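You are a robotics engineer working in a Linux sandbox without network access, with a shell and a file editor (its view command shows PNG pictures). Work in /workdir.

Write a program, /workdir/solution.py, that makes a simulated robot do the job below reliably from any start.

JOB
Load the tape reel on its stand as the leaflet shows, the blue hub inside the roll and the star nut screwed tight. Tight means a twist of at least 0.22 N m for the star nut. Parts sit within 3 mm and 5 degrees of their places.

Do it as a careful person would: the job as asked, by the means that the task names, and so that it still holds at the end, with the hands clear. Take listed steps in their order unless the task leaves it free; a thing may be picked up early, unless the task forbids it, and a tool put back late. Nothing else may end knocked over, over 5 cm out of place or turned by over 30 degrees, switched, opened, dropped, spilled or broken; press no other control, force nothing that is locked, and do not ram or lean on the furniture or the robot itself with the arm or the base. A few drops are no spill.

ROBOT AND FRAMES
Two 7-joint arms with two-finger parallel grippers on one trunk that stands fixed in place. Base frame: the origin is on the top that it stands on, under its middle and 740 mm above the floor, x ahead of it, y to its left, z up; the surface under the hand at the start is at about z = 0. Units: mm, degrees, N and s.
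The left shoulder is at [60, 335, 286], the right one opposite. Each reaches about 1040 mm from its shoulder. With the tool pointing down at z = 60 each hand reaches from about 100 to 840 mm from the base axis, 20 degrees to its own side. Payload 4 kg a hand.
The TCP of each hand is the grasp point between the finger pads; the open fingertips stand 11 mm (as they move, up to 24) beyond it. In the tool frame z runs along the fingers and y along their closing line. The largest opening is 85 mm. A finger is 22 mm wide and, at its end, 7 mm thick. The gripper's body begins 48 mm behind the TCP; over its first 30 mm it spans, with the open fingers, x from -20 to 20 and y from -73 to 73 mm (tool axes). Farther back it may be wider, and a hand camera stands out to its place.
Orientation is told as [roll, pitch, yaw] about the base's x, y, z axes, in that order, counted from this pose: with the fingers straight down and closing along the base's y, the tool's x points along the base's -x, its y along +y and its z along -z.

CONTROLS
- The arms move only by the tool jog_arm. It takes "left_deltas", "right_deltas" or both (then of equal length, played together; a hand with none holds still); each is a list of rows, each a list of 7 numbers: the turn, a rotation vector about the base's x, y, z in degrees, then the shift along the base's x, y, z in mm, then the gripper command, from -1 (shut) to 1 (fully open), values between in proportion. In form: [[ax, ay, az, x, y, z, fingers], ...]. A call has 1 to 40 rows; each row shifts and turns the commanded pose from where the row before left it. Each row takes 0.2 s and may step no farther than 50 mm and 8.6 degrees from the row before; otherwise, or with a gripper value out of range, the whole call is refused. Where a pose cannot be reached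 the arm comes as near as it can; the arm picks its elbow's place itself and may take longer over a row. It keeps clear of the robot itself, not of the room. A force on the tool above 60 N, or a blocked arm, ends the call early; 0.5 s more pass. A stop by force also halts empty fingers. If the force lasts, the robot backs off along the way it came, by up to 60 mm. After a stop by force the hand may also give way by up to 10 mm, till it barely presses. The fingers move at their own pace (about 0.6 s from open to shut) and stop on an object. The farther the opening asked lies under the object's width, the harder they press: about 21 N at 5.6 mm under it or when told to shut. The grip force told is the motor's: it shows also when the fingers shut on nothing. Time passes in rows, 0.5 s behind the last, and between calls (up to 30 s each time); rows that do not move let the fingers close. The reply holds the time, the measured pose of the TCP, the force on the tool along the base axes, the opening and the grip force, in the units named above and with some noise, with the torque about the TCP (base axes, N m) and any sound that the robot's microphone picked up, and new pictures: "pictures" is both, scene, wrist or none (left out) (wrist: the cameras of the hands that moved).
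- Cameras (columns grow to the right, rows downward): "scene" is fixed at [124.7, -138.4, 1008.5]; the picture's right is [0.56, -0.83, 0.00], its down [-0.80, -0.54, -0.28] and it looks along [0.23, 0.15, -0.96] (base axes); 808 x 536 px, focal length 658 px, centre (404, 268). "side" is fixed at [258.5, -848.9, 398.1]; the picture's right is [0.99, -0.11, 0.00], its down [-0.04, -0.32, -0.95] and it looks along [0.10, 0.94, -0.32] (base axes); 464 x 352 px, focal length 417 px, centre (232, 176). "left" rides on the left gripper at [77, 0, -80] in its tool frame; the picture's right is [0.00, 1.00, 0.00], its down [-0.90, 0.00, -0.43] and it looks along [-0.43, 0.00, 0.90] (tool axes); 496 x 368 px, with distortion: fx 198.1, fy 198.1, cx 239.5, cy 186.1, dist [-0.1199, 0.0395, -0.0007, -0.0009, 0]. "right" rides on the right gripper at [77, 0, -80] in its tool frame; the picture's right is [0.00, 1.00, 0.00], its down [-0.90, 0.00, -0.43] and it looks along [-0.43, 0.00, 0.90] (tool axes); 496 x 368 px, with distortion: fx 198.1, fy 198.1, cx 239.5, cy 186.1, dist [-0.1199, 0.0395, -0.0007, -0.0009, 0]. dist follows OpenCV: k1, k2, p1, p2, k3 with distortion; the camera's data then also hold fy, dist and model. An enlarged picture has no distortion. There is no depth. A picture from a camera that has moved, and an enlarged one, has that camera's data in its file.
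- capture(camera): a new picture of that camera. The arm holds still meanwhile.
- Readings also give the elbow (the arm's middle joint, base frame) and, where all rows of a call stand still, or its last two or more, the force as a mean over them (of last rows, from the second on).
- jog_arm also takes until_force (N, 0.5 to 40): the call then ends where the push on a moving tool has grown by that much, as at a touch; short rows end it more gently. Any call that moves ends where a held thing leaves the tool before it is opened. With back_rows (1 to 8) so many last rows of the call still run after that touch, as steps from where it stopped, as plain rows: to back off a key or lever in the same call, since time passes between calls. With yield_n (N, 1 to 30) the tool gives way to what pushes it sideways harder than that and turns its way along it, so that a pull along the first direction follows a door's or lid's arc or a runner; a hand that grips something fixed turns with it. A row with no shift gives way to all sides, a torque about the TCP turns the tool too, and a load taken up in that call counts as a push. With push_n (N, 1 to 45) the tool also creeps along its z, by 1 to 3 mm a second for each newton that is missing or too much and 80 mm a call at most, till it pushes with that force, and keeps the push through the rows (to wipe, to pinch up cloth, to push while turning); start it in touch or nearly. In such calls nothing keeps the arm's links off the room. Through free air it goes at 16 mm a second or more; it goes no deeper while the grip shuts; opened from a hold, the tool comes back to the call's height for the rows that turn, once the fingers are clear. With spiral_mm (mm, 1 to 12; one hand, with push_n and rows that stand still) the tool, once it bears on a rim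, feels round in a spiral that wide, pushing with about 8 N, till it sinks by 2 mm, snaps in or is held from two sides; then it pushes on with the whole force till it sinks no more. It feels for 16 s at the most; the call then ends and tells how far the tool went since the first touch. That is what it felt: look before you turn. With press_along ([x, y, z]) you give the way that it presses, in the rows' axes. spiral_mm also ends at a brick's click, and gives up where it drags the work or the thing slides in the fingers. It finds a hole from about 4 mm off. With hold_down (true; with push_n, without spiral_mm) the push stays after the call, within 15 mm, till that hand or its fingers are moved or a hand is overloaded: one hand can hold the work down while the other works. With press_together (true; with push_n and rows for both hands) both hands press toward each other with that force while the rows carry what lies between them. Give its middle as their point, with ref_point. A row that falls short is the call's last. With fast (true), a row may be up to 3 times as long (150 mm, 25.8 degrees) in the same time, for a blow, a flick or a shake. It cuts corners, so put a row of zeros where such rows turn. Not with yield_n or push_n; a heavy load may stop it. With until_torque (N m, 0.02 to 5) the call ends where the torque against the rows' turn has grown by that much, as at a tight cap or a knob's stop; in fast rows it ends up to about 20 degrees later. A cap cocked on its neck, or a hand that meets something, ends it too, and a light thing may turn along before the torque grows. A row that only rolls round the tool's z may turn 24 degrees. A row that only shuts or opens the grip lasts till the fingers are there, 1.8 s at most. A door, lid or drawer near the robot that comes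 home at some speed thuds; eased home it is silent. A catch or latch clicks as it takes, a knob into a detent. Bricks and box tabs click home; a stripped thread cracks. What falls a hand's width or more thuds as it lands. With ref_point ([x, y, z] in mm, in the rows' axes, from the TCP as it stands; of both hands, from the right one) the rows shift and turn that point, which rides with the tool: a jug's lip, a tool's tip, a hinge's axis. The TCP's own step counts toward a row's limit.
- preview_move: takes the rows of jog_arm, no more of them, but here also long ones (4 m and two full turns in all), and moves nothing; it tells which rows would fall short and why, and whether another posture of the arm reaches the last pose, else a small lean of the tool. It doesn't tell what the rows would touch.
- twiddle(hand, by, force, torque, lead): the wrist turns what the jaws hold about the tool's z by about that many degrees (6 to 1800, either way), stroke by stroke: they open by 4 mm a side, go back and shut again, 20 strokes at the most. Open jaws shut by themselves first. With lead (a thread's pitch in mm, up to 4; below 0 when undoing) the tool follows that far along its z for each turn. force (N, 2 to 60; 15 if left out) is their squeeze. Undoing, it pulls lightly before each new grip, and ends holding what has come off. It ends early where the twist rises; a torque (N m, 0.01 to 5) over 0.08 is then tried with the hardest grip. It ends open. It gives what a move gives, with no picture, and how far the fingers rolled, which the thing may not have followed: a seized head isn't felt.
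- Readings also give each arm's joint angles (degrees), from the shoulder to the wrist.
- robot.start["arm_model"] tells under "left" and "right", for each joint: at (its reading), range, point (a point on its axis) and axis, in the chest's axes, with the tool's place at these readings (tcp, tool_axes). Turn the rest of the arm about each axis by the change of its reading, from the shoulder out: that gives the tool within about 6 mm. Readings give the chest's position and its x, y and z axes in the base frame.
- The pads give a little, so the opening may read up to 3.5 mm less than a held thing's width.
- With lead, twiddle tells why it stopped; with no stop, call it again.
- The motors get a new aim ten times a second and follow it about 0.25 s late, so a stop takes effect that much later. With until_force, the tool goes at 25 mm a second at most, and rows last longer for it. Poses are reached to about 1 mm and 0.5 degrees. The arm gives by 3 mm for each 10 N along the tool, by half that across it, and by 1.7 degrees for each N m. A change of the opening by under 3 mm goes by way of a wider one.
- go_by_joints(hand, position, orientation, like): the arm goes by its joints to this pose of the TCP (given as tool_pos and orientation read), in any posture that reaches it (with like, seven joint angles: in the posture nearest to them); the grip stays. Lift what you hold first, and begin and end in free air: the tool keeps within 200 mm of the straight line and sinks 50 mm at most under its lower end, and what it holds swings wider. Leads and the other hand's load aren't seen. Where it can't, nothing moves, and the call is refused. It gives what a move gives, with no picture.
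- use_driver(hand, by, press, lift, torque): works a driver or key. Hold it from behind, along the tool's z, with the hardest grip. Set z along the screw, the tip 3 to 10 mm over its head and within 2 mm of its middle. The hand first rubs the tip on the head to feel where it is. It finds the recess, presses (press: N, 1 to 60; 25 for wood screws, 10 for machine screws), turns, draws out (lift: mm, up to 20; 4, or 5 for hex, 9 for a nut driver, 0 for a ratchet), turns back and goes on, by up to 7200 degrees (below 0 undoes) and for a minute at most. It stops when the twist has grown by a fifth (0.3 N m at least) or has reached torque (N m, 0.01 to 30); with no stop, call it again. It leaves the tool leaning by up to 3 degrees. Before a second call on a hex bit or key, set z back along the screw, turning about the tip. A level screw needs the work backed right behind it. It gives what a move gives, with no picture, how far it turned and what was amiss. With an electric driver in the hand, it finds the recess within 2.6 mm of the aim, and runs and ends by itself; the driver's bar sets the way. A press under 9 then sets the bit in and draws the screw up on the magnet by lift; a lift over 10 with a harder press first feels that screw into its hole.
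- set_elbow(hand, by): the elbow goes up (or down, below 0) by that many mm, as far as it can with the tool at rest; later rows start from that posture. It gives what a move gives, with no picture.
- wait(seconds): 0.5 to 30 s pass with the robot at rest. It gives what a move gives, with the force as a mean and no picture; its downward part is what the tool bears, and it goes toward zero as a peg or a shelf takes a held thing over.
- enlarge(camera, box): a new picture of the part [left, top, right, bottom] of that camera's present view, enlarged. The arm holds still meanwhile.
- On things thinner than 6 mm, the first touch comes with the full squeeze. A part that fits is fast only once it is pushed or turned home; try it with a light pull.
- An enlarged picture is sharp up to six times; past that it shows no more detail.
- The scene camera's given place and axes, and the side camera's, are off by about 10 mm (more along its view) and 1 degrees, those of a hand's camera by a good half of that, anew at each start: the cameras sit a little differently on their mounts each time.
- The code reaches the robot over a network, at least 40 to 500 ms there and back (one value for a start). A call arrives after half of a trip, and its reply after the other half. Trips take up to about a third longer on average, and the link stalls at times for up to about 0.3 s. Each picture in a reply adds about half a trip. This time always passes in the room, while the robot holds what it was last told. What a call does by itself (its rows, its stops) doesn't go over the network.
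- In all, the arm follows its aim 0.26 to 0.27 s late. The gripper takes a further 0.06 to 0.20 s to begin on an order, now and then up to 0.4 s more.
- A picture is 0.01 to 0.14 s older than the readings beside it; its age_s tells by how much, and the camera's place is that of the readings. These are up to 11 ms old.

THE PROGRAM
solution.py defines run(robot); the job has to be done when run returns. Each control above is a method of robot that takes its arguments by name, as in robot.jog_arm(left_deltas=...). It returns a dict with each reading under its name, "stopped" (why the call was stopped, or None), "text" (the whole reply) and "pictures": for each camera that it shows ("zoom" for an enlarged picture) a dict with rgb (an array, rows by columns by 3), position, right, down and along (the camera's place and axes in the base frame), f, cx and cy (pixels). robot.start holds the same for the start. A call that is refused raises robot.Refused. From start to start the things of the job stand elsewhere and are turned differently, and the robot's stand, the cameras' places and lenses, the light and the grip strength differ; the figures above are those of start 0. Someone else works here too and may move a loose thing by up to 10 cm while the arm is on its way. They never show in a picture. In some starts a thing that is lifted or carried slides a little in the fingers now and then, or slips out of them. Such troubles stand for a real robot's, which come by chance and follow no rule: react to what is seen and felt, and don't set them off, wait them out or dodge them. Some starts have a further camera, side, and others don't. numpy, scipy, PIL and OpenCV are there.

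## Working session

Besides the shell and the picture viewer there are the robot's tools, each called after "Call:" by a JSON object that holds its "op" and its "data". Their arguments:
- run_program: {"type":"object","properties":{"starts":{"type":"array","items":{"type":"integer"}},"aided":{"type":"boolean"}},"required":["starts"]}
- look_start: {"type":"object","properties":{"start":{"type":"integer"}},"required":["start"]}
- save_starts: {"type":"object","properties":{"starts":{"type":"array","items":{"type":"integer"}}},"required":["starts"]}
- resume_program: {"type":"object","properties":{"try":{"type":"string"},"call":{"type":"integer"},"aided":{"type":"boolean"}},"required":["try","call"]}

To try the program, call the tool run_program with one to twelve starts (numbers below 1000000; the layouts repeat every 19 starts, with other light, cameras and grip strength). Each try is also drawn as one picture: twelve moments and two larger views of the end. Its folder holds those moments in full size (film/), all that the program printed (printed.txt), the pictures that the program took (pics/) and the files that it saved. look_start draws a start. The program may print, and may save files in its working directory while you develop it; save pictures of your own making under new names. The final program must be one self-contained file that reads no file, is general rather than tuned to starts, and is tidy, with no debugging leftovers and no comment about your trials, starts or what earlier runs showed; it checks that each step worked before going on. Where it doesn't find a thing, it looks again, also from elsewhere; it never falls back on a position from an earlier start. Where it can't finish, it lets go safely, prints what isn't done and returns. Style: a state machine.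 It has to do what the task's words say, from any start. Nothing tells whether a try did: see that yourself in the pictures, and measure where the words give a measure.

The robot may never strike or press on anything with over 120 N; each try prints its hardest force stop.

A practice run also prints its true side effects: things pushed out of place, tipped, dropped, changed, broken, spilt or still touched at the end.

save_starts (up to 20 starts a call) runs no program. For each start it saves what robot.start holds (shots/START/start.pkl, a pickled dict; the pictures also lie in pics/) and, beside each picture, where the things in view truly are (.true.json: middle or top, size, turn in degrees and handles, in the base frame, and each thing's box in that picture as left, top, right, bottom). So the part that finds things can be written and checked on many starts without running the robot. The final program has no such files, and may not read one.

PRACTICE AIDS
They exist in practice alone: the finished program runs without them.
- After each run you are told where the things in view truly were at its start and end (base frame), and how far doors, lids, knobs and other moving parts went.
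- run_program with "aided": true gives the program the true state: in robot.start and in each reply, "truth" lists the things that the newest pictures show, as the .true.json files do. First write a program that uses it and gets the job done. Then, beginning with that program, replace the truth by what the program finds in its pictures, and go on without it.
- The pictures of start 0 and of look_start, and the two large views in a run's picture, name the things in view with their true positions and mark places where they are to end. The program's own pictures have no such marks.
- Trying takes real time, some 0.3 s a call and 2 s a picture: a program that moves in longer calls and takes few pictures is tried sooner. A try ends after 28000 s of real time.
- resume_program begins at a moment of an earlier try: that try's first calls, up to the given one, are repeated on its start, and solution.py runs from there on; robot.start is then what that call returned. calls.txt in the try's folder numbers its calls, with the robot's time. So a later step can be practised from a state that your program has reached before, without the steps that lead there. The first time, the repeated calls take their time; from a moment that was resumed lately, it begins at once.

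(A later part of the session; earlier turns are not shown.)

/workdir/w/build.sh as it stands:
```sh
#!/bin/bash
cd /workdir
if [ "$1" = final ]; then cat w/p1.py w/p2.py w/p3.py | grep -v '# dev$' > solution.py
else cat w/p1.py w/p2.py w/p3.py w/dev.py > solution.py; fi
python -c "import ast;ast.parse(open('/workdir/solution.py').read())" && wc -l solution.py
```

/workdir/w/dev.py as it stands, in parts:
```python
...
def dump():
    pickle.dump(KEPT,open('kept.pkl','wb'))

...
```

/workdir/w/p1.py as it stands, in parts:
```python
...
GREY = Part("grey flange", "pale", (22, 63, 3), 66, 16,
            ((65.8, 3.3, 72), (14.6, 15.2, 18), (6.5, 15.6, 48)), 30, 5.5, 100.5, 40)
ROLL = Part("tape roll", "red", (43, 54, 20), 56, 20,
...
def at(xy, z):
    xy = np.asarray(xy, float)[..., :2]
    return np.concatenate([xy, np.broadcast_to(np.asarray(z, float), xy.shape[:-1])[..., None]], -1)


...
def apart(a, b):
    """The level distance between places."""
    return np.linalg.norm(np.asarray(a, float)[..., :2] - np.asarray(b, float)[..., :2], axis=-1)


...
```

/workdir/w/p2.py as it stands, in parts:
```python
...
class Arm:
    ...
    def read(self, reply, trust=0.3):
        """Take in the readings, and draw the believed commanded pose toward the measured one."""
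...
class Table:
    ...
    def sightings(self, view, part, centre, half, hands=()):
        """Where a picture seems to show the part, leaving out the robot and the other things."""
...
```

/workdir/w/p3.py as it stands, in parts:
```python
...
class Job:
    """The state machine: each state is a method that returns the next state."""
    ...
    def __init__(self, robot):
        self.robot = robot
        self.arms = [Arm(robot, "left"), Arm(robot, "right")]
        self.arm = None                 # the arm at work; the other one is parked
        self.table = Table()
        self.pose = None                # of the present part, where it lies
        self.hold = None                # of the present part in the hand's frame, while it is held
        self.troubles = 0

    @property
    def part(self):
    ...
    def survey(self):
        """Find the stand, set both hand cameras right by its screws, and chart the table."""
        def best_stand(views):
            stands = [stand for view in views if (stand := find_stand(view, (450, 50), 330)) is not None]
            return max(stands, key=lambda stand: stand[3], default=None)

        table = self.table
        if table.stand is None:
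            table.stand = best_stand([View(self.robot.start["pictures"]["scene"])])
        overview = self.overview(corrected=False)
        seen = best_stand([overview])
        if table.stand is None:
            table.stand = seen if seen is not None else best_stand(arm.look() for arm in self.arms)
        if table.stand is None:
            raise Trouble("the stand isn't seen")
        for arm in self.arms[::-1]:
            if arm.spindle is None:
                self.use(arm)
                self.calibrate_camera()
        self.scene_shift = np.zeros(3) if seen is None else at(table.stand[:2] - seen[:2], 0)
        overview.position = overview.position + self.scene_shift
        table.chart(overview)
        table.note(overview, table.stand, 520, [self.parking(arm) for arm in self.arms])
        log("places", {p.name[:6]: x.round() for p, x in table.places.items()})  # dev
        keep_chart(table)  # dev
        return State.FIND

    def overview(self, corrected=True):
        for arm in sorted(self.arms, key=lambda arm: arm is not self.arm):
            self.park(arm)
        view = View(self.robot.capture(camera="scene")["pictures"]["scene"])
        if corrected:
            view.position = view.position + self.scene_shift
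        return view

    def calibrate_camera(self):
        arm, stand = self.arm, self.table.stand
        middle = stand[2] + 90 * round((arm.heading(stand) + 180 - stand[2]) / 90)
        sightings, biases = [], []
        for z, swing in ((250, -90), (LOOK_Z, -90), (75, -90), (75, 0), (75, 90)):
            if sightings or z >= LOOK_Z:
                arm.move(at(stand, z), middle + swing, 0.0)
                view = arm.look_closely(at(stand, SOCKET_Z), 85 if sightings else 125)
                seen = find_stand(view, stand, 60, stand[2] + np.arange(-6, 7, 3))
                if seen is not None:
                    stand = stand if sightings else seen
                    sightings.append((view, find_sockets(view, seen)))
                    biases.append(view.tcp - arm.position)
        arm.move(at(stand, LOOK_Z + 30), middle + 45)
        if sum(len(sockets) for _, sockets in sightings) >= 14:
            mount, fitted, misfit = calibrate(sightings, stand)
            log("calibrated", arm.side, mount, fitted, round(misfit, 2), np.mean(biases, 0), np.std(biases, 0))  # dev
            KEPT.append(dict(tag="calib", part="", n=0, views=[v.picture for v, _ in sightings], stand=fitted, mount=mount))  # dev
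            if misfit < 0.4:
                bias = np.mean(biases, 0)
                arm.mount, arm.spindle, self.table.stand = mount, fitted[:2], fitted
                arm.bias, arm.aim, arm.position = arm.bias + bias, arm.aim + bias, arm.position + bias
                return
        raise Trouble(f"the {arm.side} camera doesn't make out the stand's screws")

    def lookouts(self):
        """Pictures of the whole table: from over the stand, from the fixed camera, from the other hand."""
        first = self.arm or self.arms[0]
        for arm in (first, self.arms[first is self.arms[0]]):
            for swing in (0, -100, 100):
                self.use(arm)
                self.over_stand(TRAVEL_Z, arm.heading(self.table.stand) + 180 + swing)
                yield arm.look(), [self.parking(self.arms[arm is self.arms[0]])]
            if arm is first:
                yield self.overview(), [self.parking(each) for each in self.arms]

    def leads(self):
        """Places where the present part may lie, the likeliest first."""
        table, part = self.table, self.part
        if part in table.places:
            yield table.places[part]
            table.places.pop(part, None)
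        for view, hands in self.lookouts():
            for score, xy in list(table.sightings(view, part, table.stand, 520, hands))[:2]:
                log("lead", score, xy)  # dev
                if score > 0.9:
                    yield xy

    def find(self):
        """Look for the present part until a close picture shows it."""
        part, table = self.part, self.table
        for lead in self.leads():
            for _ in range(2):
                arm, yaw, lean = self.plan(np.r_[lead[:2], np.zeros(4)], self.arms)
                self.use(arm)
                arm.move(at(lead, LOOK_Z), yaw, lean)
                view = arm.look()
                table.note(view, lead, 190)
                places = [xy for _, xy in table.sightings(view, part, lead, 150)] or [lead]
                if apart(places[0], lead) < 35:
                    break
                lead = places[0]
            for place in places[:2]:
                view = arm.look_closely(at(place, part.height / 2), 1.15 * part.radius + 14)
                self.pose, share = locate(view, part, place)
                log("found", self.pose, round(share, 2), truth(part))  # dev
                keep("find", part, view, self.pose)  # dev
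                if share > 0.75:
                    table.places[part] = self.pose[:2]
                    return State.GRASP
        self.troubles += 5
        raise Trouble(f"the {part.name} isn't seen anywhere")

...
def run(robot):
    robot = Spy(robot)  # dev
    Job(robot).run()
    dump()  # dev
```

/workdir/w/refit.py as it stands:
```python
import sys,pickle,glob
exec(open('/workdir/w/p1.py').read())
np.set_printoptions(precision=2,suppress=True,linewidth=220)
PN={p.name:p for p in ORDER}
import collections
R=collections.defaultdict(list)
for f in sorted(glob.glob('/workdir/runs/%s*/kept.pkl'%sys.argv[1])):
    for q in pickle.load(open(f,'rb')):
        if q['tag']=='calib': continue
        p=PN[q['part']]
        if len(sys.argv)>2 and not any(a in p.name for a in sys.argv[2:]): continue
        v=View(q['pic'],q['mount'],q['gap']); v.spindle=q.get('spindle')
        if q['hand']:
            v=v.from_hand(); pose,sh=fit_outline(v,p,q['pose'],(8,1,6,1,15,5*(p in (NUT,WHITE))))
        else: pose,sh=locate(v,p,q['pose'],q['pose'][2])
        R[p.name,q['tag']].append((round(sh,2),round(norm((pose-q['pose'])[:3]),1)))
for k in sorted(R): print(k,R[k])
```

```bash
cd /workdir; python - <<'E'
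s=open('w/p1.py').read()
s=s.replace("(6.5, 15.6, 48)","(6.3, 15.6, 48)")
open('w/p1.py','w').write(s)
s=open('w/p3.py').read()
s=s.replace('''                places = [xy for _, xy in table.sightings(view, part, lead, 150)] or [lead]
                if apart(places[0], lead) < 35:
                    break
                lead = places[0]
            for place in places[:2]:''','''                places = [xy for score, xy in table.sightings(view, part, lead, 150) if score > 1.0]
                if not places or apart(places[0], lead) < 35:
                    break
                lead = places[0]
            for place in places[:2] or [lead]:''')
s=s.replace("if share > 0.75:","if share > (0.72 if places else 0.85):")
s=s.replace("                if score > 0.9:\n                    yield xy","                if score > 0.95:\n                    yield xy")
s=s.replace("        self.troubles = 0\n\n    @property","        self.scene_shift = np.zeros(3)  # from the fixed camera's given place to its true one\n        self.troubles = 0\n\n    @property")
s=s.replace('''        self.scene_shift = np.zeros(3) if seen is None else at(table.stand[:2] - seen[:2], 0)
        overview.position = overview.position + self.scene_shift
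''','''        if seen is not None:
            shift = at(table.stand[:2] - seen[:2], 0)
            self.scene_shift, overview.position = self.scene_shift + shift, overview.position + shift
''')
s=s.replace("self.overview(corrected=False)","self.overview()").replace("def overview(self, corrected=True):","def overview(self):")
s=s.replace("        if corrected:\n            view.position = view.position + self.scene_shift","        view.position = view.position + self.scene_shift")
s=s.replace("    Job(robot).run()\n    dump()  # dev","    Job(robot).run()")
open('w/p3.py','w').write(s)
s=open('w/dev.py').read()
s+='''
_run=run
def run(robot):
    try: _run(robot)
    finally: dump()
'''
open('w/dev.py','w').write(s)
E
python w/refit.py 016 grey; w/build.sh
```

```text
('grey flange', 'find') [(0.96, 0.1), (0.99, 0.0), (0.93, 0.2), (0.9, 0.2), (0.72, 0.7), (0.94, 0.1), (0.95, 0.1), (0.97, 0.1), (0.97, 0.1)]
('grey flange', 'grip') [(0.97, 0.1), (0.87, 0.2), (0.88, 0.2)]
('grey flange', 'hold') [(0.79, 0.4), (0.77, 0.6), (0.88, 0.3)]
('grey flange', 'low') [(0.0, 0.0), (0.96, 0.1), (0.88, 0.3), (0.86, 0.2)]
('grey flange', 'verify') [(0.99, 0.1), (0.97, 0.1), (0.99, 0.1)]
1214 solution.py
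```

Call:
{"op": "run_program", "data": {"starts": [3,4,5,6,7,9,10,11,12,13,14,18], "aided": true}}

```text
start 3: the program ran to its end; ended at 254 s after 116 calls; force stops 0; side effects: none; picture: runs/017_start3/film.png
truly, at the start (base frame, mm): cork brake ring middle [430.0, 130.0, 5.0], turned -133.0 degrees; grey flange middle [248.0, 307.0, 8.0], turned -81.0 degrees; fresh tape roll middle [448.0, 277.0, 10.0], turned -73.0 degrees; blue core hub middle [205.0, -13.0, 17.0], turned -1.0 degrees; white flange middle [296.0, -269.0, 8.0], turned -111.0 degrees; thrust collar middle [210.0, 133.0, 6.0], turned 38.0 degrees; star nut middle [469.0, -86.0, 11.0], turned 3.0 degrees; leaflet middle [659.0, 33.0, 133.0], turned -86.0 degrees
truly, at the end (base frame, mm): cork brake ring middle [430.0, 130.0, 5.0], turned -133.0 degrees; grey flange middle [248.0, 307.0, 8.0], turned -81.0 degrees; fresh tape roll middle [448.0, 277.0, 10.0], turned -73.0 degrees; blue core hub middle [205.0, -13.0, 17.0], turned -1.0 degrees; white flange middle [296.0, -269.0, 8.0], turned -111.0 degrees; thrust collar middle [210.0, 133.0, 6.0], turned 38.0 degrees; star nut middle [469.0, -86.0, 11.0], turned 3.0 degrees
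[0 0s] == SURVEY cork ring
[17 45s] calibrated right [ 8.8   2.46  6.85  0.03 -0.75  0.89] [331.57  90.52  88.95] 0.11 [-0.3   0.32  0.02] [0.18 0.1  0.08]
[18 47s] elbow [ 300.9 -222.4  613.9]
[19 49s]    -> [ 200.3 -191.1  657.2]
survey: the left camera doesn't make out the stand's screws
[33 78s] == RECOVER cork ring
[33 78s] == SURVEY cork ring
survey: the left camera doesn't make out the stand's screws
[49 112s] == RECOVER cork ring
[49 112s] == SURVEY cork ring
survey: the left camera doesn't make out the stand's screws
[65 145s] == RECOVER cork ring
[65 145s] == SURVEY cork ring
survey: the left camera doesn't make out the stand's screws
[81 178s] == RECOVER cork ring
[81 178s] == SURVEY cork ring
survey: the left camera doesn't make out the stand's screws
[97 212s] == RECOVER cork ring
[97 212s] == SURVEY cork ring
survey: the left camera doesn't make out the stand's screws
[113 246s] == FINISH cork ring
Not done: cork ring, grey flange, tape roll, blue hub, white flange, thrust collar, star nut

start 4: the program ran to its end; ended at 619 s after 294 calls; force stops 0; side effects: none; picture: runs/017_start4/film.png
truly, at the start (base frame, mm): cork brake ring middle [276.0, 242.0, 5.0], turned 146.0 degrees; grey flange middle [361.0, 387.0, 8.0], turned -94.0 degrees; fresh tape roll middle [410.0, 228.0, 10.0], turned -91.0 degrees; blue core hub middle [186.0, 89.0, 17.0], turned -152.0 degrees; white flange middle [574.0, -203.0, 8.0], turned 132.0 degrees; thrust collar middle [445.0, -49.0, 6.0], turned 104.0 degrees; star nut middle [414.0, 62.0, 11.0], turned -19.0 degrees; leaflet middle [632.0, 155.0, 133.0], turned -81.0 degrees
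truly, at the end (base frame, mm): cork brake ring middle [332.0, 90.0, 35.0], turned 145.0 degrees; grey flange middle [332.0, 90.0, 48.0], turned -90.0 degrees; fresh tape roll middle [332.0, 90.0, 53.0], turned -87.0 degrees; blue core hub middle [332.0, 90.0, 60.0], turned -147.0 degrees; white flange middle [332.0, 90.0, 71.0], turned 138.0 degrees; thrust collar middle [332.0, 90.0, 85.0], turned 104.0 degrees; star nut middle [332.0, 90.0, 101.0], turned 96.0 degrees
9.3 -111.9  626.7] [([332.0, 90.0, 107.0], -122.0, 0)]
[256 459s] twiddle None [331.13  90.14 127.81] 297.2 177.2 64.4 120.0 2 [ 186.3 -117.6  624.6] [([332.0, 90.0, 107.0], 118.0, 0)]
[257 464s] elbow [ 262.5 -160.8  611.6]
[258 465s]    -> [ 251.2 -152.8  615.8]
[259 473s] twiddle None [331.53  90.04 127.01] 297.2 177.0 64.0 120.0 2 [ 184.8 -115.6  623.7] [([332.0, 90.0, 106.0], -3.0, 0)]
[260 478s] elbow [ 263.2 -160.6  613.2]
[261 479s]    -> [ 238.  -145.7  618.9]
[262 487s] twiddle None [331.93  90.04 126.91] 297.2 177.5 64.5 120.0 2 [ 181.4 -107.9  623.8] [([332.0, 90.0, 105.0], -123.0, 0)]
[264 501s] twiddle None [330.53  90.34 126.51] 297.2 177.0 64.5 120.0 2 [ 187.1 -116.8  625.8] [([332.0, 90.0, 105.0], 117.0, 0)]
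[265 506s] elbow [ 267.6 -159.3  608.6]
[266 507s]    -> [ 251.5 -151.7  618. ]
[267 515s] twiddle None [332.23  90.04 125.91] 297.2 177.3 63.7 120.0 2 [ 189.5 -113.5  624.8] [([332.0, 90.0, 104.0], -3.0, 0)]
[268 520s] elbow [ 262.  -157.7  615.7]
[269 521s]    -> [ 238.4 -148.5  618.5]
[270 529s] twiddle None [331.63  89.94 125.11] 297.2 177.3 64.3 120.0 2 [ 179.4 -107.8  623.2] [([332.0, 90.0, 104.0], -123.0, 0)]
[271 534s] elbow [ 257.7 -160.8  611.4]
[272 535s]    -> [ 234.5 -147.5  621.8]
[273 544s] twiddle None [331.43  89.94 124.61] 297.2 177.0 64.3 120.0 2 [ 178.7 -111.9  623.3] [([332.0, 90.0, 103.0], 117.0, 0)]
[275 557s] twiddle None [331.23  90.24 124.21] 297.2 177.4 64.2 120.0 2 [ 184.4 -112.1  620.3] [([332.0, 90.0, 103.0], -3.0, 0)]
[276 561s] elbow [ 264.8 -160.4  613.5]
[277 562s]    -> [ 248.9 -149.5  620.5]
[278 571s] twiddle None [331.43  89.74 124.01] 297.2 177.3 64.3 120.0 2 [ 183.8 -113.4  623. ] [([332.0, 90.0, 102.0], -123.0, 0)]
[279 576s] elbow [ 262.5 -158.6  612.8]
[280 577s]    -> [ 237.7 -145.4  618.6]
[281 585s] twiddle None [331.23  90.04 123.01] 297.2 177.3 64.3 120.0 2 [ 179.5 -106.6  619.2] [([332.0, 90.0, 101.0], 117.0, 0)]
[283 603s] twiddle the twist at the wrist rose to the torque asked for [331.33  89.54 122.91] 297.2 277.6 63.9 17.0 2 [ 242.9 -148.1  616. ] [([332.0, 90.0, 101.0], 97.0, 0)]
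[285 606s] twist 1817.0 [ 0.    0.07 -0.03] stopped in row 4 (right hand): the torque grew by the amount asked; the commanded pose is now the measured one 43.3 277.3
[289 610s] == VERIFY star nut
[291 612s] verify [-0.    0.37  0.    0.    0.   35.37] 0.88 [([332.0, 90.0, 101.0], 96.0, 0)] free [-0.07  0.04 -0.63 -0.24  0.28 35.37]
[291 612s] == FINISH star nut
The reel is loaded and the star nut is tight.

start 5: the program ran to its end; ended at 275 s after 116 calls; force stops 0; side effects: none; picture: runs/017_start5/film.png
truly, at the start (base frame, mm): cork brake ring middle [421.0, 99.0, 5.0], turned -20.0 degrees; grey flange middle [241.0, -217.0, 8.0], turned 22.0 degrees; fresh tape roll middle [312.0, 98.0, 10.0], turned -174.0 degrees; blue core hub middle [529.0, -209.0, 17.0], turned 30.0 degrees; white flange middle [756.0, 171.0, 8.0], turned 175.0 degrees; thrust collar middle [568.0, -48.0, 6.0], turned -49.0 degrees; star nut middle [596.0, 49.0, 11.0], turned -105.0 degrees; leaflet middle [408.0, 313.0, 133.0], turned -5.0 degrees
truly, at the end (base frame, mm): cork brake ring middle [421.0, 99.0, 5.0], turned -20.0 degrees; grey flange middle [241.0, -217.0, 8.0], turned 22.0 degrees; fresh tape roll middle [312.0, 98.0, 10.0], turned -174.0 degrees; blue core hub middle [529.0, -209.0, 17.0], turned 30.0 degrees; white flange middle [756.0, 171.0, 8.0], turned 175.0 degrees; thrust collar middle [568.0, -48.0, 6.0], turned -49.0 degrees; star nut middle [596.0, 49.0, 11.0], turned -105.0 degrees; leaflet middle [408.0, 313.0, 133.0], turned -5.0 degrees
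[0 0s] == SURVEY cork ring
[17 50s] calibrated right [-2.46 -2.75  9.14  0.34 -0.96 -0.  ] [460.21 -17.75  -0.17] 0.1 [0.32 0.43 0.24] [0.15 0.16 0.12]
[18 52s] elbow [ 272.8 -272.9  644.2]
[19 54s]    -> [ 229.9 -232.5  656.2]
survey: the left camera doesn't make out the stand's screws
[33 85s] == RECOVER cork ring
[33 85s] == SURVEY cork ring
survey: the left camera doesn't make out the stand's screws
[49 121s] == RECOVER cork ring
[49 121s] == SURVEY cork ring
survey: the left camera doesn't make out the stand's screws
[65 157s] == RECOVER cork ring
[65 157s] == SURVEY cork ring
survey: the left camera doesn't make out the stand's screws
[81 193s] == RECOVER cork ring
[81 193s] == SURVEY cork ring
survey: the left camera doesn't make out the stand's screws
[97 230s] == RECOVER cork ring
[97 230s] == SURVEY cork ring
survey: the left camera doesn't make out the stand's screws
[113 266s] == FINISH cork ring
Not done: cork ring, grey flange, tape roll, blue hub, white flange, thrust collar, star nut

start 6: the program ran to its end; ended at 688 s after 288 calls; force stops 0; side effects: none; picture: runs/017_start6/film.png
truly, at the start (base frame, mm): cork brake ring middle [434.0, -139.0, 5.0], turned 36.0 degrees; grey flange middle [191.0, -7.0, 8.0], turned -40.0 degrees; fresh tape roll middle [426.0, 118.0, 10.0], turned -179.0 degrees; blue core hub middle [680.0, -102.0, 17.0], turned -106.0 degrees; white flange middle [732.0, 70.0, 8.0], turned -104.0 degrees; thrust collar middle [560.0, 83.0, 6.0], turned 33.0 degrees; star nut middle [517.0, -150.0, 11.0], turned 145.0 degrees; leaflet middle [435.0, 317.0, 133.0], turned -4.0 degrees
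truly, at the end (base frame, mm): cork brake ring middle [460.0, -18.0, 35.0], turned 35.0 degrees; grey flange middle [460.0, -18.0, 48.0], turned -34.0 degrees; fresh tape roll middle [460.0, -18.0, 53.0], turned -179.0 degrees; blue core hub middle [460.0, -18.0, 60.0], turned -105.0 degrees; white flange middle [459.0, -19.0, 71.0], turned -104.0 degrees; thrust collar middle [460.0, -18.0, 85.0], turned 36.0 degrees; star nut middle [460.0, -18.0, 101.0], turned 179.0 degrees; leaflet middle [435.0, 317.0, 133.0], turned -4.0 degrees
.80000000000001 64.3 120.0 2 [322.5 224.8 596.6] [([460.0, -18.0, 110.0], 79.0, 0)]
[249 474s] twiddle None [461.   -16.79 133.69] 198.6 78.6 64.4 120.0 2 [323.3 218.4 595.7] [([460.0, -18.0, 109.0], -41.0, 0)]
[251 488s] twiddle None [460.6  -18.09 133.49] 198.6 78.9 64.4 120.0 2 [317.  214.6 597. ] [([460.0, -18.0, 108.0], -161.0, 0)]
[253 501s] twiddle None [460.7  -17.89 132.99] 198.6 78.29999999999998 64.1 120.0 2 [320.6 214.7 599. ] [([460.0, -18.0, 108.0], 79.0, 0)]
[255 515s] twiddle None [460.9  -17.49 132.49] 198.6 78.69999999999999 64.5 120.0 2 [314.1 213.  599.4] [([460.0, -18.0, 107.0], -42.0, 0)]
[257 528s] twiddle None [460.9  -17.89 132.09] 198.6 78.6 64.5 120.0 2 [313.1 210.5 596.9] [([460.0, -18.0, 107.0], -161.0, 0)]
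[259 542s] twiddle None [460.8  -17.69 132.29] 198.6 78.7 64.0 120.0 2 [313.  212.5 602.1] [([460.0, -18.0, 106.0], 79.0, 0)]
[261 555s] twiddle None [460.7  -17.99 131.49] 198.6 78.5 64.3 120.0 2 [317.9 211.2 597.8] [([460.0, -18.0, 105.0], -41.0, 0)]
[263 569s] twiddle None [461.   -17.49 130.89] 198.6 78.5 64.3 120.0 2 [316.8 211.7 596.9] [([460.0, -18.0, 105.0], -161.0, 0)]
[265 582s] twiddle None [461.   -17.69 130.19] 198.6 78.79999999999998 64.0 120.0 2 [313.1 213.3 598.8] [([460.0, -18.0, 104.0], 79.0, 0)]
[267 596s] twiddle None [460.9  -17.59 129.69] 198.6 78.4 64.2 120.0 2 [316.5 213.7 597.5] [([460.0, -18.0, 104.0], -41.0, 0)]
[269 610s] twiddle None [460.8  -17.49 128.89] 198.6 78.6 64.2 120.0 2 [311.7 210.3 597.4] [([460.0, -18.0, 103.0], -161.0, 0)]
[271 623s] twiddle None [461.   -17.69 127.79] 198.6 78.9 64.0 120.0 2 [316.2 210.8 595.2] [([460.0, -18.0, 103.0], 79.0, 0)]
[273 637s] twiddle None [461.   -17.49 127.49] 198.6 78.5 64.4 120.0 2 [314.5 209.2 598.2] [([460.0, -18.0, 102.0], -41.0, 0)]
[275 650s] twiddle None [461.   -17.89 127.09] 198.6 78.30000000000001 64.4 120.0 2 [314.4 207.7 597. ] [([460.0, -18.0, 101.0], -161.0, 0)]
[277 669s] twiddle the twist at the wrist rose to the torque asked for [461.1  -17.69 127.09] 198.6 180.5 64.4 17.0 2 [264.9 156.2 611. ] [([460.0, -18.0, 101.0], 179.0, 0)]
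[279 672s] twist 1817.0 [-0.02 -0.02  0.  ] stopped in row 3 (left hand): the torque grew by the amount asked; the commanded pose is now the measured one 42.8 180.0
[283 678s] == VERIFY star nut
[285 679s] verify [ 0.26  0.08  0.    0.    0.   -0.19] 0.81 [([460.0, -18.0, 101.0], 179.0, 0)] free [-0.01  0.01 -0.21 -0.24  0.72 -0.19]
[285 679s] == FINISH star nut
The reel is loaded and the star nut is tight.

start 7: the program ran to its end; ended at 252 s after 116 calls; force stops 0; side effects: none; picture: runs/017_start7/film.png
truly, at the start (base frame, mm): cork brake ring middle [465.0, 214.0, 5.0], turned -2.0 degrees; grey flange middle [420.0, 380.0, 8.0], turned 26.0 degrees; fresh tape roll middle [447.0, -7.0, 10.0], turned 81.0 degrees; blue core hub middle [230.0, 192.0, 17.0], turned -118.0 degrees; white flange middle [307.0, -226.0, 8.0], turned 16.0 degrees; thrust collar middle [196.0, -33.0, 6.0], turned -146.0 degrees; star nut middle [211.0, 76.0, 11.0], turned -17.0 degrees; leaflet middle [654.0, 117.0, 133.0], turned -89.0 degrees
truly, at the end (base frame, mm): cork brake ring middle [465.0, 214.0, 5.0], turned -2.0 degrees; grey flange middle [420.0, 380.0, 8.0], turned 26.0 degrees; fresh tape roll middle [447.0, -7.0, 10.0], turned 81.0 degrees; blue core hub middle [230.0, 192.0, 17.0], turned -118.0 degrees; white flange middle [307.0, -226.0, 8.0], turned 16.0 degrees; thrust collar middle [196.0, -33.0, 6.0], turned -146.0 degrees; star nut middle [211.0, 76.0, 11.0], turned -17.0 degrees
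[0 0s] == SURVEY cork ring
[17 45s] calibrated right [-5.3  -1.31 -5.94 -0.07  0.2  -1.73] [331.44  90.57  91.77] 0.13 [-0.45  0.42  0.23] [0.12 0.14 0.13]
[18 48s] elbow [ 297.7 -220.4  613.5]
[19 50s]    -> [ 201.7 -195.3  657. ]
survey: the left camera doesn't make out the stand's screws
[33 79s] == RECOVER cork ring
[33 79s] == SURVEY cork ring
survey: the left camera doesn't make out the stand's screws
[49 111s] == RECOVER cork ring
[49 111s] == SURVEY cork ring
survey: the left camera doesn't make out the stand's screws
[65 144s] == RECOVER cork ring
[65 144s] == SURVEY cork ring
survey: the left camera doesn't make out the stand's screws
[81 177s] == RECOVER cork ring
[81 177s] == SURVEY cork ring
survey: the left camera doesn't make out the stand's screws
[97 210s] == RECOVER cork ring
[97 210s] == SURVEY cork ring
survey: the left camera doesn't make out the stand's screws
[113 244s] == FINISH cork ring
Not done: cork ring, grey flange, tape roll, blue hub, white flange, thrust collar, star nut

start 9: the program ran to its end; ended at 212 s after 109 calls; force stops 0; side effects: none; picture: runs/017_start9/film.png
truly, at the start (base frame, mm): cork brake ring middle [185.0, 222.0, 5.0], turned 135.0 degrees; grey flange middle [271.0, 467.0, 8.0], turned -60.0 degrees; fresh tape roll middle [384.0, 297.0, 10.0], turned 94.0 degrees; blue core hub middle [400.0, 160.0, 17.0], turned -138.0 degrees; white flange middle [324.0, -286.0, 8.0], turned 34.0 degrees; thrust collar middle [377.0, -62.0, 6.0], turned -134.0 degrees; star nut middle [285.0, -12.0, 11.0], turned 147.0 degrees; leaflet middle [580.0, 67.0, 133.0], turned -89.0 degrees
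truly, at the end (base frame, mm): cork brake ring middle [282.0, 140.0, 35.0], turned 132.0 degrees; grey flange middle [271.0, 467.0, 8.0], turned -60.0 degrees; fresh tape roll middle [384.0, 297.0, 10.0], turned 94.0 degrees; blue core hub middle [400.0, 160.0, 17.0], turned -138.0 degrees; white flange middle [324.0, -286.0, 8.0], turned 34.0 degrees; thrust collar middle [377.0, -62.0, 6.0], turned -134.0 degrees; star nut middle [285.0, -12.0, 11.0], turned 147.0 degrees
'cork r': array([188., 225.]), 'star n': array([284.,  -9.]), 'thrust': array([376., -61.])}
[34 76s] == FIND cork ring
[34 76s] plan [12.5, 'left', 160.0, -20.0]
[37 82s] found [184.59 221.07   0.     0.     0.     0.  ] 0.99 [([185.0, 222.0, 5.0], 135.0, 0)]
[37 82s] == GRASP cork ring
[37 82s] plan [12.5, 'left', 118.1, -20.0]
[41 89s] low [185.17 221.49   0.     0.     0.     0.  ] 0.99 [([185.0, 222.0, 5.0], 135.0, 0)]
[46 95s] grip [  -7.36   -0.38  -24.68    0.     20.   -118.06] 0.97 46.1
[46 95s] == SET_DOWN cork ring
[46 95s] spot [180.  60.]
[50 102s] stop stopped in row 8 (left hand): touch [180.33  57.8   25.71] [0.3 0.3 0. ] [ 0.01  0.01 -0.01] 46.1
[50 102s] set down at 0.00297881686158874
[54 108s] == FIND cork ring
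[54 108s] plan [0.9, 'left', 78.7, 0.0]
[57 110s] found [179.59  58.77   0.     0.     0.     0.  ] 0.98 [([179.0, 60.0, 5.0], 134.0, 0)]
[57 110s] == GRASP cork ring
[57 110s] plan [0.9, 'left', 83.6, 0.0]
[61 117s] low [179.91  58.89   0.     0.     0.     0.  ] 0.99 [([179.0, 60.0, 5.0], 134.0, 0)]
[66 122s] grip [  0.48  -0.35 -24.11   0.    -0.   -83.56] 0.99 47.0
[66 122s] == CARRY cork ring
[70 128s] == THREAD cork ring
[71 128s] hold steady [0.01 0.26 0.   0.   0.   0.  ] 0.96 slid [ 0.91  0.28 -1.    0.2  -0.67  0.  ] 0.98 [([281.0, 139.0, 114.0], 134.0, 1)] [281.9  138.32 108.8 ]
[73 130s] at entry [0.34 0.07 3.7 ]
[74 133s] == SEAT cork ring
[76 138s] stop stopped in row 6 (left hand): touch [282.53 138.6   54.01] [ 0.3  0.4 -0.1] [ 0.03  0.02 -0.01] 47.0
[76 138s] bears at 29.901030431900406 [ 0.37 -0.07] [ 0.3  0.4 -0.1] [ 0.03  0.02 -0.01]
[80 144s] == VERIFY cork ring
[82 145s] verify [0.42 0.33 0.   0.   0.   0.  ] 0.97 [([282.0, 140.0, 35.0], 132.0, 0)] free [ 0.53  0.75 -1.29 -0.18 -0.42  0.  ]
[82 145s] == FIND grey flange
[86 152s] lead 0.7579535245895386 [  3.3  418.18]
[88 160s] lead 0.6460361480712891 [ 633.3  -232.82]
[93 173s] elbow [ 215.  -169.4  641.7]
[94 175s]    -> [ 193.8 -165.7  646.9]
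[95 178s] elbow [ 219.5 -169.5  638.4]
[96 179s]    -> [ 207.1 -167.5  644.1]
[100 191s] elbow [ 256.1 -174.4  623.1]
[101 193s]    -> [ 185.8 -164.1  651. ]
[102 193s] lead 0.9743481278419495 [ 312.3  -283.82]
[102 193s] plan [109.0, 'right', 191.0, -4.0]
[105 199s] found [ 324.17 -286.4     0.      0.      0.      0.  ] 0.79 [([271.0, 467.0, 8.0], -60.0, 0)]
find: the grey flange isn't seen anywhere
[105 199s] == FINISH grey flange
Not done: grey flange, tape roll, blue hub, white flange, thrust collar, star nut

start 10: the program ran to its end; ended at 508 s after 278 calls; force stops 0; side effects: none; picture: runs/017_start10/film.png
truly, at the start (base frame, mm): cork brake ring middle [511.0, -98.0, 5.0], turned 98.0 degrees; grey flange middle [713.0, 148.0, 8.0], turned -120.0 degrees; fresh tape roll middle [695.0, -48.0, 10.0], turned 180.0 degrees; blue core hub middle [551.0, 127.0, 17.0], turned 129.0 degrees; white flange middle [241.0, -60.0, 8.0], turned 21.0 degrees; thrust collar middle [398.0, 127.0, 6.0], turned 141.0 degrees; star nut middle [392.0, -25.0, 11.0], turned -24.0 degrees; leaflet middle [500.0, -320.0, 133.0], turned -177.0 degrees
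truly, at the end (base frame, mm): cork brake ring middle [540.0, 18.0, 35.0], turned 97.0 degrees; grey flange middle [540.0, 18.0, 48.0], turned -120.0 degrees; fresh tape roll middle [540.0, 18.0, 53.0], turned 180.0 degrees; blue core hub middle [540.0, 18.0, 60.0], turned 128.0 degrees; white flange middle [540.0, 19.0, 71.0], turned 20.0 degrees; thrust collar middle [540.0, 18.0, 85.0], turned 142.0 degrees; star nut middle [681.0, 130.0, 22.0], turned 10.0 degrees; leaflet middle [500.0, -320.0, 133.0], turned -177.0 degrees
([540.0, 18.0, 116.0], 140.0, 0)] [538.65  17.44 109.4 ]
[210 369s] at entry [-0.27 -0.41  3.6 ]
[211 372s] == SEAT thrust collar
[213 376s] stop stopped in row 6 (left hand): touch [539.59  17.73 104.16] [-0.6 -0.5  0.2] [ 0.03 -0.02  0.01] 42.8
[213 376s] bears at 80.0952731395745 [-0.32  0.16] [-0.6 -0.5  0.2] [ 0.03 -0.02  0.01]
[217 381s] == VERIFY thrust collar
[219 382s] verify [ 0.22 -0.32  0.    0.    0.    0.  ] 0.91 [([540.0, 18.0, 85.0], 142.0, 0)] free [ 1.09 -0.6   2.18  0.09 -0.38  0.  ]
[219 382s] == FIND star nut
[219 382s] plan [1.2, 'left', 180.0, 0.0]
[222 385s] found [391.25 -24.92   0.     0.     0.    36.11] 1.0 [([392.0, -25.0, 11.0], -24.0, 0)]
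[222 385s] == GRASP star nut
[222 385s] plan [0.6, 'left', 156.1, 0.0]
[226 392s] low [391.31 -25.34   0.     0.     0.    36.03] 0.98 [([392.0, -25.0, 11.0], -24.0, 0)]
[231 398s] grip [   0.34    0.01  -29.86    0.     -0.   -119.48] 0.99 43.0
[231 398s] == CARRY star nut
[235 406s] == THREAD star nut
[236 406s] hold steady [0.19 0.02 0.   0.   0.   0.  ] 0.97 slid [ 1.64  0.08 -0.85  0.2  -2.47 -0.74] 1.0 [([540.0, 18.0, 120.0], 27.0, 0)] [539.4   17.73 109.4 ]
[240 410s] at entry [-0.31  0.31  4.3 ]
[241 412s] stop stopped in row 6 (left hand): touch [539.49  17.83 129.16] [ 0.2 -0.3 -0.7] [ 0.06  0.19 -0.03] 43.0
[241 412s] == SCREW star nut
[242 420s] twiddle None [540.49  21.23 135.26] 206.6 86.6 63.9 120.0 2 [350.7 229.7 572.2] [([680.0, 130.0, 22.0], 10.0, 90)]
[244 428s] twiddle the jaws are shut, and hold nothing [539.39  17.33 134.96] 206.6 206.6 0.1 0.0 0 [305.7 168.4 587.2] [([681.0, 130.0, 22.0], 10.0, 90)]
[246 436s] twist 120.0 [0.02 0.04 0.01] None 0.1 191.8
screw: the star nut isn't tight
[250 441s] == RECOVER star nut
[254 446s] == FIND star nut
[254 446s] plan [1.2, 'left', 180.0, 0.0]
[257 448s] found [391.25 -24.92   0.     0.     0.     0.  ] 0.0 [([681.0, 130.0, 22.0], 10.0, 90)]
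[260 454s] lead 0.6510183811187744 [681.25  53.92]
[260 454s] lead 0.603245198726654 [643.25  21.92]
[262 460s] lead 0.600193202495575 [627.25  19.92]
[264 468s] lead 0.7859643697738647 [673.25 137.92]
[264 468s] lead 0.6760588884353638 [597.25 103.92]
[268 477s] lead 0.8739300966262817 [677.25 119.92]
[268 477s] lead 0.6378510594367981 [697.25 229.92]
[271 484s] lead 0.8771942853927612 [677.25 125.92]
[275 498s] lead 0.6605075001716614 [589.25 107.92]
[275 498s] lead 0.6305334568023682 [ 305.25 -238.08]
find: the star nut isn't seen anywhere
[275 498s] == FINISH star nut
Not done: star nut

start 11: the program ran to its end; ended at 423 s after 274 calls; force stops 0; side effects: none; picture: runs/017_start11/film.png
truly, at the start (base frame, mm): cork brake ring middle [173.0, 243.0, 5.0], turned 30.0 degrees; grey flange middle [316.0, 420.0, 8.0], turned -103.0 degrees; fresh tape roll middle [422.0, 250.0, 10.0], turned -90.0 degrees; blue core hub middle [221.0, -26.0, 17.0], turned -173.0 degrees; white flange middle [447.0, -217.0, 8.0], turned -132.0 degrees; thrust collar middle [234.0, 125.0, 6.0], turned -36.0 degrees; star nut middle [471.0, 106.0, 11.0], turned -116.0 degrees; leaflet middle [668.0, 119.0, 133.0], turned -86.0 degrees
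truly, at the end (base frame, mm): cork brake ring middle [332.0, 90.0, 35.0], turned 30.0 degrees; grey flange middle [332.0, 90.0, 48.0], turned -103.0 degrees; fresh tape roll middle [332.0, 91.0, 53.0], turned -90.0 degrees; blue core hub middle [332.0, 90.0, 60.0], turned -173.0 degrees; white flange middle [332.0, 90.0, 71.0], turned -132.0 degrees; thrust collar middle [234.0, 125.0, 6.0], turned -36.0 degrees; star nut middle [471.0, 106.0, 11.0], turned -116.0 degrees
, 6.0], -36.0, 0)]
[210 343s] == GRASP thrust collar
[210 343s] plan [11.6, 'left', 140.2, 0.0]
[214 348s] low [233.62 126.67   0.     0.     0.     0.  ] 0.64 [([234.0, 125.0, 6.0], -36.0, 0)]
grasp: the thrust collar is no longer where it was
[214 348s] == RECOVER thrust collar
[218 354s] == FIND thrust collar
[218 354s] plan [11.6, 'left', 140.2, 0.0]
[221 355s] found [234.23 126.37   0.     0.     0.     0.  ] 1.0 [([234.0, 125.0, 6.0], -36.0, 0)]
[221 355s] == GRASP thrust collar
[221 355s] plan [11.6, 'left', 140.1, 0.0]
[225 361s] low [233.87 126.71   0.     0.     0.     0.  ] 0.64 [([234.0, 125.0, 6.0], -36.0, 0)]
grasp: the thrust collar is no longer where it was
[225 361s] == RECOVER thrust collar
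[229 367s] == FIND thrust collar
[229 367s] plan [11.6, 'left', 140.1, 0.0]
[232 368s] found [234.17 126.3    0.     0.     0.     0.  ] 0.98 [([234.0, 125.0, 6.0], -36.0, 0)]
[232 368s] == GRASP thrust collar
[232 368s] plan [11.4, 'left', 140.1, 0.0]
[236 374s] low [233.84 126.5    0.     0.     0.     0.  ] 0.63 [([234.0, 125.0, 6.0], -36.0, 0)]
grasp: the thrust collar is no longer where it was
[236 374s] == RECOVER thrust collar
[240 380s] == FIND thrust collar
[240 380s] plan [11.4, 'left', 140.1, 0.0]
[243 380s] found [234.06 126.33   0.     0.     0.     0.  ] 1.0 [([234.0, 125.0, 6.0], -36.0, 0)]
[243 380s] == GRASP thrust collar
[243 380s] plan [11.1, 'left', 140.1, 0.0]
[247 386s] low [234.09 126.49   0.     0.     0.     0.  ] 0.63 [([234.0, 125.0, 6.0], -36.0, 0)]
grasp: the thrust collar is no longer where it was
[247 386s] == RECOVER thrust collar
[251 392s] == FIND thrust collar
[251 392s] plan [11.1, 'left', 140.1, 0.0]
[254 393s] found [233.84 126.41   0.     0.     0.     0.  ] 1.0 [([234.0, 125.0, 6.0], -36.0, 0)]
[254 393s] == GRASP thrust collar
[254 393s] plan [10.5, 'left', 140.1, 0.0]
[258 399s] low [233.68 126.65   0.     0.     0.     0.  ] 0.62 [([234.0, 125.0, 6.0], -36.0, 0)]
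grasp: the thrust collar is no longer where it was
[258 399s] == RECOVER thrust collar
[262 405s] == FIND thrust collar
[262 405s] plan [10.5, 'left', 140.1, 0.0]
[265 406s] found [233.7  126.43   0.     0.     0.     0.  ] 1.0 [([234.0, 125.0, 6.0], -36.0, 0)]
[265 406s] == GRASP thrust collar
[265 406s] plan [10.2, 'left', 140.1, 0.0]
[269 412s] low [233.65 126.54   0.     0.     0.     0.  ] 0.62 [([234.0, 125.0, 6.0], -36.0, 0)]
grasp: the thrust collar is no longer where it was
[269 412s] == FINISH thrust collar
Not done: thrust collar, star nut

start 12: the program ran to its end; ended at 785 s after 330 calls; force stops 0; side effects: none; picture: runs/017_start12/film.png
truly, at the start (base frame, mm): cork brake ring middle [440.0, -192.0, 5.0], turned -87.0 degrees; grey flange middle [211.0, -185.0, 8.0], turned -159.0 degrees; fresh tape roll middle [244.0, 66.0, 10.0], turned 13.0 degrees; blue core hub middle [702.0, -13.0, 17.0], turned 71.0 degrees; white flange middle [866.0, -69.0, 8.0], turned -130.0 degrees; thrust collar middle [599.0, -104.0, 6.0], turned -109.0 degrees; star nut middle [378.0, 95.0, 11.0], turned -157.0 degrees; leaflet middle [529.0, 282.0, 133.0], turned -3.0 degrees
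truly, at the end (base frame, mm): cork brake ring middle [460.0, -18.0, 35.0], turned -89.0 degrees; grey flange middle [460.0, -18.0, 48.0], turned -157.0 degrees; fresh tape roll middle [460.0, -18.0, 53.0], turned 13.0 degrees; blue core hub middle [460.0, -18.0, 60.0], turned 71.0 degrees; white flange middle [461.0, -18.0, 71.0], turned -128.0 degrees; thrust collar middle [460.0, -18.0, 85.0], turned -110.0 degrees; star nut middle [460.0, -18.0, 101.0], turned -122.0 degrees; leaflet middle [529.0, 282.0, 133.0], turned -3.0 degrees
 None [461.22 -18.75 128.85] 198.7 78.6 64.3 120.0 2 [332.8 222.6 592.2] [([460.0, -18.0, 110.0], 139.0, 0)]
[291 575s] twiddle None [460.42 -19.75 128.95] 198.7 78.6 64.3 120.0 2 [323.1 214.6 596.7] [([460.0, -18.0, 109.0], 19.0, 0)]
[293 588s] twiddle None [460.32 -19.05 128.85] 198.7 78.6 64.2 120.0 2 [321.8 213.8 594.7] [([460.0, -18.0, 108.0], -101.0, 0)]
[295 602s] twiddle None [460.52 -18.45 127.95] 198.7 78.9 64.6 120.0 2 [320.5 215.2 596.3] [([460.0, -18.0, 108.0], 139.0, 0)]
[297 615s] twiddle None [460.62 -18.55 127.05] 198.7 78.6 64.6 120.0 2 [319.2 212.2 597.7] [([460.0, -18.0, 107.0], 19.0, 0)]
[299 628s] twiddle None [460.42 -18.75 126.35] 198.7 78.9 64.0 120.0 2 [318.2 212.  596.1] [([460.0, -18.0, 107.0], -101.0, 0)]
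[301 642s] twiddle None [460.52 -18.35 126.25] 198.7 78.5 64.4 120.0 2 [319.  210.3 594.6] [([460.0, -18.0, 106.0], 139.0, 0)]
[303 655s] twiddle None [460.32 -18.95 125.65] 198.7 78.69999999999999 64.4 120.0 2 [316.9 210.1 595.9] [([460.0, -18.0, 105.0], 19.0, 0)]
[305 669s] twiddle None [460.32 -19.05 124.65] 198.7 78.9 63.7 120.0 2 [314.  210.  593.9] [([460.0, -18.0, 105.0], -101.0, 0)]
[307 682s] twiddle None [460.62 -17.75 124.35] 198.7 78.6 64.4 120.0 2 [317.3 211.4 594.6] [([460.0, -18.0, 104.0], 139.0, 0)]
[309 695s] twiddle None [460.32 -18.55 123.45] 198.7 78.69999999999999 64.4 120.0 2 [316.7 210.3 594.1] [([460.0, -18.0, 104.0], 19.0, 0)]
[311 709s] twiddle None [460.32 -18.85 123.15] 198.7 78.7 64.0 120.0 2 [316.1 210.5 597.6] [([460.0, -18.0, 103.0], -101.0, 0)]
[313 722s] twiddle None [460.32 -19.05 122.55] 198.7 79.0 64.4 120.0 2 [315.  211.4 599.2] [([460.0, -18.0, 103.0], 138.0, 0)]
[315 736s] twiddle None [460.52 -18.15 122.15] 198.7 78.5 64.4 120.0 2 [316.5 210.4 597.8] [([460.0, -18.0, 102.0], 18.0, 0)]
[317 749s] twiddle None [460.22 -19.85 121.05] 198.7 79.1 64.2 120.0 2 [317.  208.2 592.1] [([460.0, -18.0, 101.0], -101.0, 0)]
[319 767s] twiddle the twist at the wrist rose to the torque asked for [460.82 -18.85 122.45] 198.7 179.5 64.6 17.0 2 [265.6 156.8 611.4] [([460.0, -18.0, 101.0], -121.0, 0)]
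[321 770s] twist 1817.0 [-0.01  0.07 -0.09] stopped in row 3 (left hand): the torque grew by the amount asked; the commanded pose is now the measured one 43.9 179.1
[325 776s] == VERIFY star nut
[327 777s] verify [ 0.34 -0.23  0.    0.    0.   58.21] 0.82 [([460.0, -18.0, 101.0], -122.0, 0)] free [ 0.06 -0.14 -0.34  0.31  0.51 58.21]
[327 777s] == FINISH star nut
The reel is loaded and the star nut is tight.

start 13: the program ran to its end; ended at 790 s after 377 calls; force stops 0; side effects: none; picture: runs/017_start13/film.png
truly, at the start (base frame, mm): cork brake ring middle [237.0, 26.0, 5.0], turned 84.0 degrees; grey flange middle [188.0, 293.0, 8.0], turned -89.0 degrees; fresh tape roll middle [408.0, 276.0, 10.0], turned 179.0 degrees; blue core hub middle [344.0, -51.0, 17.0], turned 88.0 degrees; white flange middle [300.0, -218.0, 8.0], turned -131.0 degrees; thrust collar middle [474.0, 90.0, 6.0], turned -161.0 degrees; star nut middle [191.0, 113.0, 11.0], turned -164.0 degrees; leaflet middle [643.0, 199.0, 133.0], turned -82.0 degrees
truly, at the end (base frame, mm): cork brake ring middle [332.0, 90.0, 35.0], turned 71.0 degrees; grey flange middle [332.0, 90.0, 48.0], turned -82.0 degrees; fresh tape roll middle [332.0, 90.0, 53.0], turned 179.0 degrees; blue core hub middle [332.0, 90.0, 60.0], turned 87.0 degrees; white flange middle [333.0, 91.0, 71.0], turned -131.0 degrees; thrust collar middle [332.0, 90.0, 85.0], turned -161.0 degrees; star nut middle [332.0, 90.0, 101.0], turned -125.0 degrees
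, 90.0, 110.0], -102.0, 0)]
[336 572s] twiddle None [331.95  90.71 132.34] 198.2 78.2 64.3 120.0 2 [223.7 274.2 668.6] [([332.0, 90.0, 110.0], 138.0, 0)]
[338 585s] twiddle None [332.05  90.81 131.04] 198.2 78.4 64.3 120.0 2 [223.6 276.5 668.3] [([332.0, 90.0, 109.0], 18.0, 0)]
[340 598s] twiddle None [332.05  90.61 130.04] 198.2 78.4 64.0 120.0 2 [225.7 276.6 667.9] [([332.0, 90.0, 108.0], -102.0, 0)]
[342 611s] twiddle None [331.95  91.11 129.84] 198.2 78.0 64.1 120.0 2 [223.1 274.9 668.5] [([332.0, 90.0, 108.0], 138.0, 0)]
[344 624s] twiddle None [331.95  90.61 129.54] 198.2 78.2 64.1 120.0 2 [227.7 277.8 666.8] [([332.0, 90.0, 107.0], 18.0, 0)]
[346 638s] twiddle None [331.85  90.11 128.24] 198.2 78.5 64.0 120.0 2 [229.  276.  665.4] [([332.0, 90.0, 107.0], -102.0, 0)]
[348 651s] twiddle None [332.45  90.81 127.74] 198.2 78.1 64.2 120.0 2 [230.9 278.7 670.3] [([332.0, 90.0, 106.0], 138.0, 0)]
[350 664s] twiddle None [332.05  90.81 127.34] 198.2 78.4 64.2 120.0 2 [229.9 272.9 667.2] [([332.0, 90.0, 105.0], 18.0, 0)]
[352 677s] twiddle None [332.15  90.61 126.94] 198.2 77.9 64.1 120.0 2 [230.3 279.3 666.6] [([332.0, 90.0, 105.0], -102.0, 0)]
[354 690s] twiddle None [331.95  90.31 126.04] 198.2 78.5 64.3 120.0 2 [231.6 278.  667.7] [([332.0, 90.0, 104.0], 138.0, 0)]
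[356 703s] twiddle None [331.75  90.51 125.14] 198.2 77.9 64.3 120.0 2 [234.3 277.2 666.6] [([332.0, 90.0, 104.0], 18.0, 0)]
[358 716s] twiddle None [331.75  90.61 124.64] 198.2 78.3 63.8 120.0 2 [233.5 278.9 666.6] [([332.0, 90.0, 103.0], -102.0, 0)]
[360 729s] twiddle None [332.35  90.81 124.14] 198.2 78.0 64.3 120.0 2 [234.3 281.1 666.2] [([332.0, 90.0, 103.0], 138.0, 0)]
[362 742s] twiddle None [332.25  91.31 123.84] 198.2 78.4 64.3 120.0 2 [235.5 275.5 667. ] [([332.0, 90.0, 102.0], 19.0, 0)]
[364 756s] twiddle None [332.75  90.71 122.94] 198.2 78.0 64.3 120.0 2 [233.2 279.3 664.5] [([332.0, 90.0, 101.0], -102.0, 0)]
[366 774s] twiddle the twist at the wrist rose to the torque asked for [332.35  90.51 123.74] 198.2 176.5 64.4 16.0 2 [190.4 235.1 674.9] [([332.0, 90.0, 101.0], -125.0, 0)]
[368 776s] twist 1936.0 [0.01 0.01 0.03] stopped in row 4 (left hand): the torque grew by the amount asked; the commanded pose is now the measured one 43.6 176.2
[372 781s] == VERIFY star nut
[374 782s] verify [ 0.2  -0.03  0.    0.    0.   55.07] 0.92 [([332.0, 90.0, 101.0], -125.0, 0)] free [-0.14  0.09 -0.26  0.31  0.84 55.07]
[374 782s] == FINISH star nut
The reel is loaded and the star nut is tight.

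start 14: the program ran to its end; ended at 722 s after 337 calls; force stops 0; side effects: none; picture: runs/017_start14/film.png
truly, at the start (base frame, mm): cork brake ring middle [186.0, 198.0, 5.0], turned 155.0 degrees; grey flange middle [253.0, 439.0, 8.0], turned 0.0 degrees; fresh tape roll middle [451.0, 232.0, 10.0], turned 8.0 degrees; blue core hub middle [399.0, 95.0, 17.0], turned -131.0 degrees; white flange middle [370.0, -172.0, 8.0], turned 26.0 degrees; thrust collar middle [408.0, 425.0, 6.0], turned -138.0 degrees; star nut middle [143.0, 30.0, 11.0], turned 102.0 degrees; leaflet middle [648.0, 248.0, 133.0], turned -95.0 degrees
truly, at the end (base frame, mm): cork brake ring middle [332.0, 190.0, 35.0], turned 155.0 degrees; grey flange middle [332.0, 190.0, 48.0], turned 5.0 degrees; fresh tape roll middle [332.0, 190.0, 53.0], turned 9.0 degrees; blue core hub middle [332.0, 190.0, 60.0], turned -125.0 degrees; white flange middle [332.0, 190.0, 71.0], turned 24.0 degrees; thrust collar middle [332.0, 190.0, 85.0], turned -137.0 degrees; star nut middle [332.0, 190.0, 101.0], turned -168.0 degrees
tar nut
[296 504s] twiddle None [331.57 189.54 129.2 ] 212.3 92.3 64.3 120.0 2 [194.5 330.6 685.4] [([332.0, 190.0, 110.0], 93.0, 0)]
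[298 517s] twiddle None [331.37 189.64 128.9 ] 212.3 92.5 64.4 120.0 2 [194.9 329.3 685.6] [([332.0, 190.0, 109.0], -27.0, 0)]
[300 530s] twiddle None [331.47 189.84 128.4 ] 212.3 92.1 64.4 120.0 2 [193.8 329.  688.3] [([332.0, 190.0, 108.0], -147.0, 0)]
[302 544s] twiddle None [331.37 190.04 127.5 ] 212.3 92.4 64.1 120.0 2 [198.5 326.2 685.6] [([332.0, 190.0, 108.0], 93.0, 0)]
[304 557s] twiddle None [331.57 188.74 126.7 ] 212.3 92.5 64.2 120.0 2 [194.2 323.2 683.4] [([332.0, 190.0, 107.0], -27.0, 0)]
[306 570s] twiddle None [331.47 189.54 126.  ] 212.3 92.2 64.2 120.0 2 [196.1 322.4 684.3] [([332.0, 190.0, 107.0], -147.0, 0)]
[308 583s] twiddle None [331.57 188.64 125.7 ] 212.3 92.0 64.2 120.0 2 [196.8 324.2 683.4] [([332.0, 190.0, 106.0], 93.0, 0)]
[310 596s] twiddle None [331.67 189.04 125.4 ] 212.3 92.3 64.4 120.0 2 [196.3 326.3 686.2] [([332.0, 190.0, 105.0], -27.0, 0)]
[312 609s] twiddle None [332.47 189.94 124.5 ] 212.3 92.4 64.4 120.0 2 [194.1 323.5 687. ] [([332.0, 190.0, 105.0], -148.0, 0)]
[314 622s] twiddle None [331.67 191.04 123.9 ] 212.3 92.3 64.0 120.0 2 [200.4 326.5 685.4] [([332.0, 190.0, 104.0], 92.0, 0)]
[316 635s] twiddle None [331.47 189.94 124.  ] 212.3 92.4 64.4 120.0 2 [195.4 323.5 683. ] [([332.0, 190.0, 104.0], -28.0, 0)]
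[318 648s] twiddle None [331.47 189.74 124.  ] 212.3 92.2 64.4 120.0 2 [195.6 321.7 683.3] [([332.0, 190.0, 103.0], -148.0, 0)]
[320 662s] twiddle None [331.37 189.54 123.4 ] 212.3 92.4 63.9 120.0 2 [196.4 322.  685.9] [([332.0, 190.0, 103.0], 92.0, 0)]
[322 675s] twiddle None [331.47 188.74 123.7 ] 212.3 92.3 64.4 120.0 2 [196.2 324.6 683.8] [([332.0, 190.0, 102.0], -27.0, 0)]
[324 688s] twiddle None [331.57 189.04 123.3 ] 212.3 92.5 64.4 120.0 2 [200.3 322.  684.7] [([332.0, 190.0, 101.0], -147.0, 0)]
[326 706s] twiddle the twist at the wrist rose to the torque asked for [331.57 189.44 123.5 ] 212.3 192.9 63.9 17.0 2 [174.2 278.9 687.6] [([332.0, 190.0, 101.0], -168.0, 0)]
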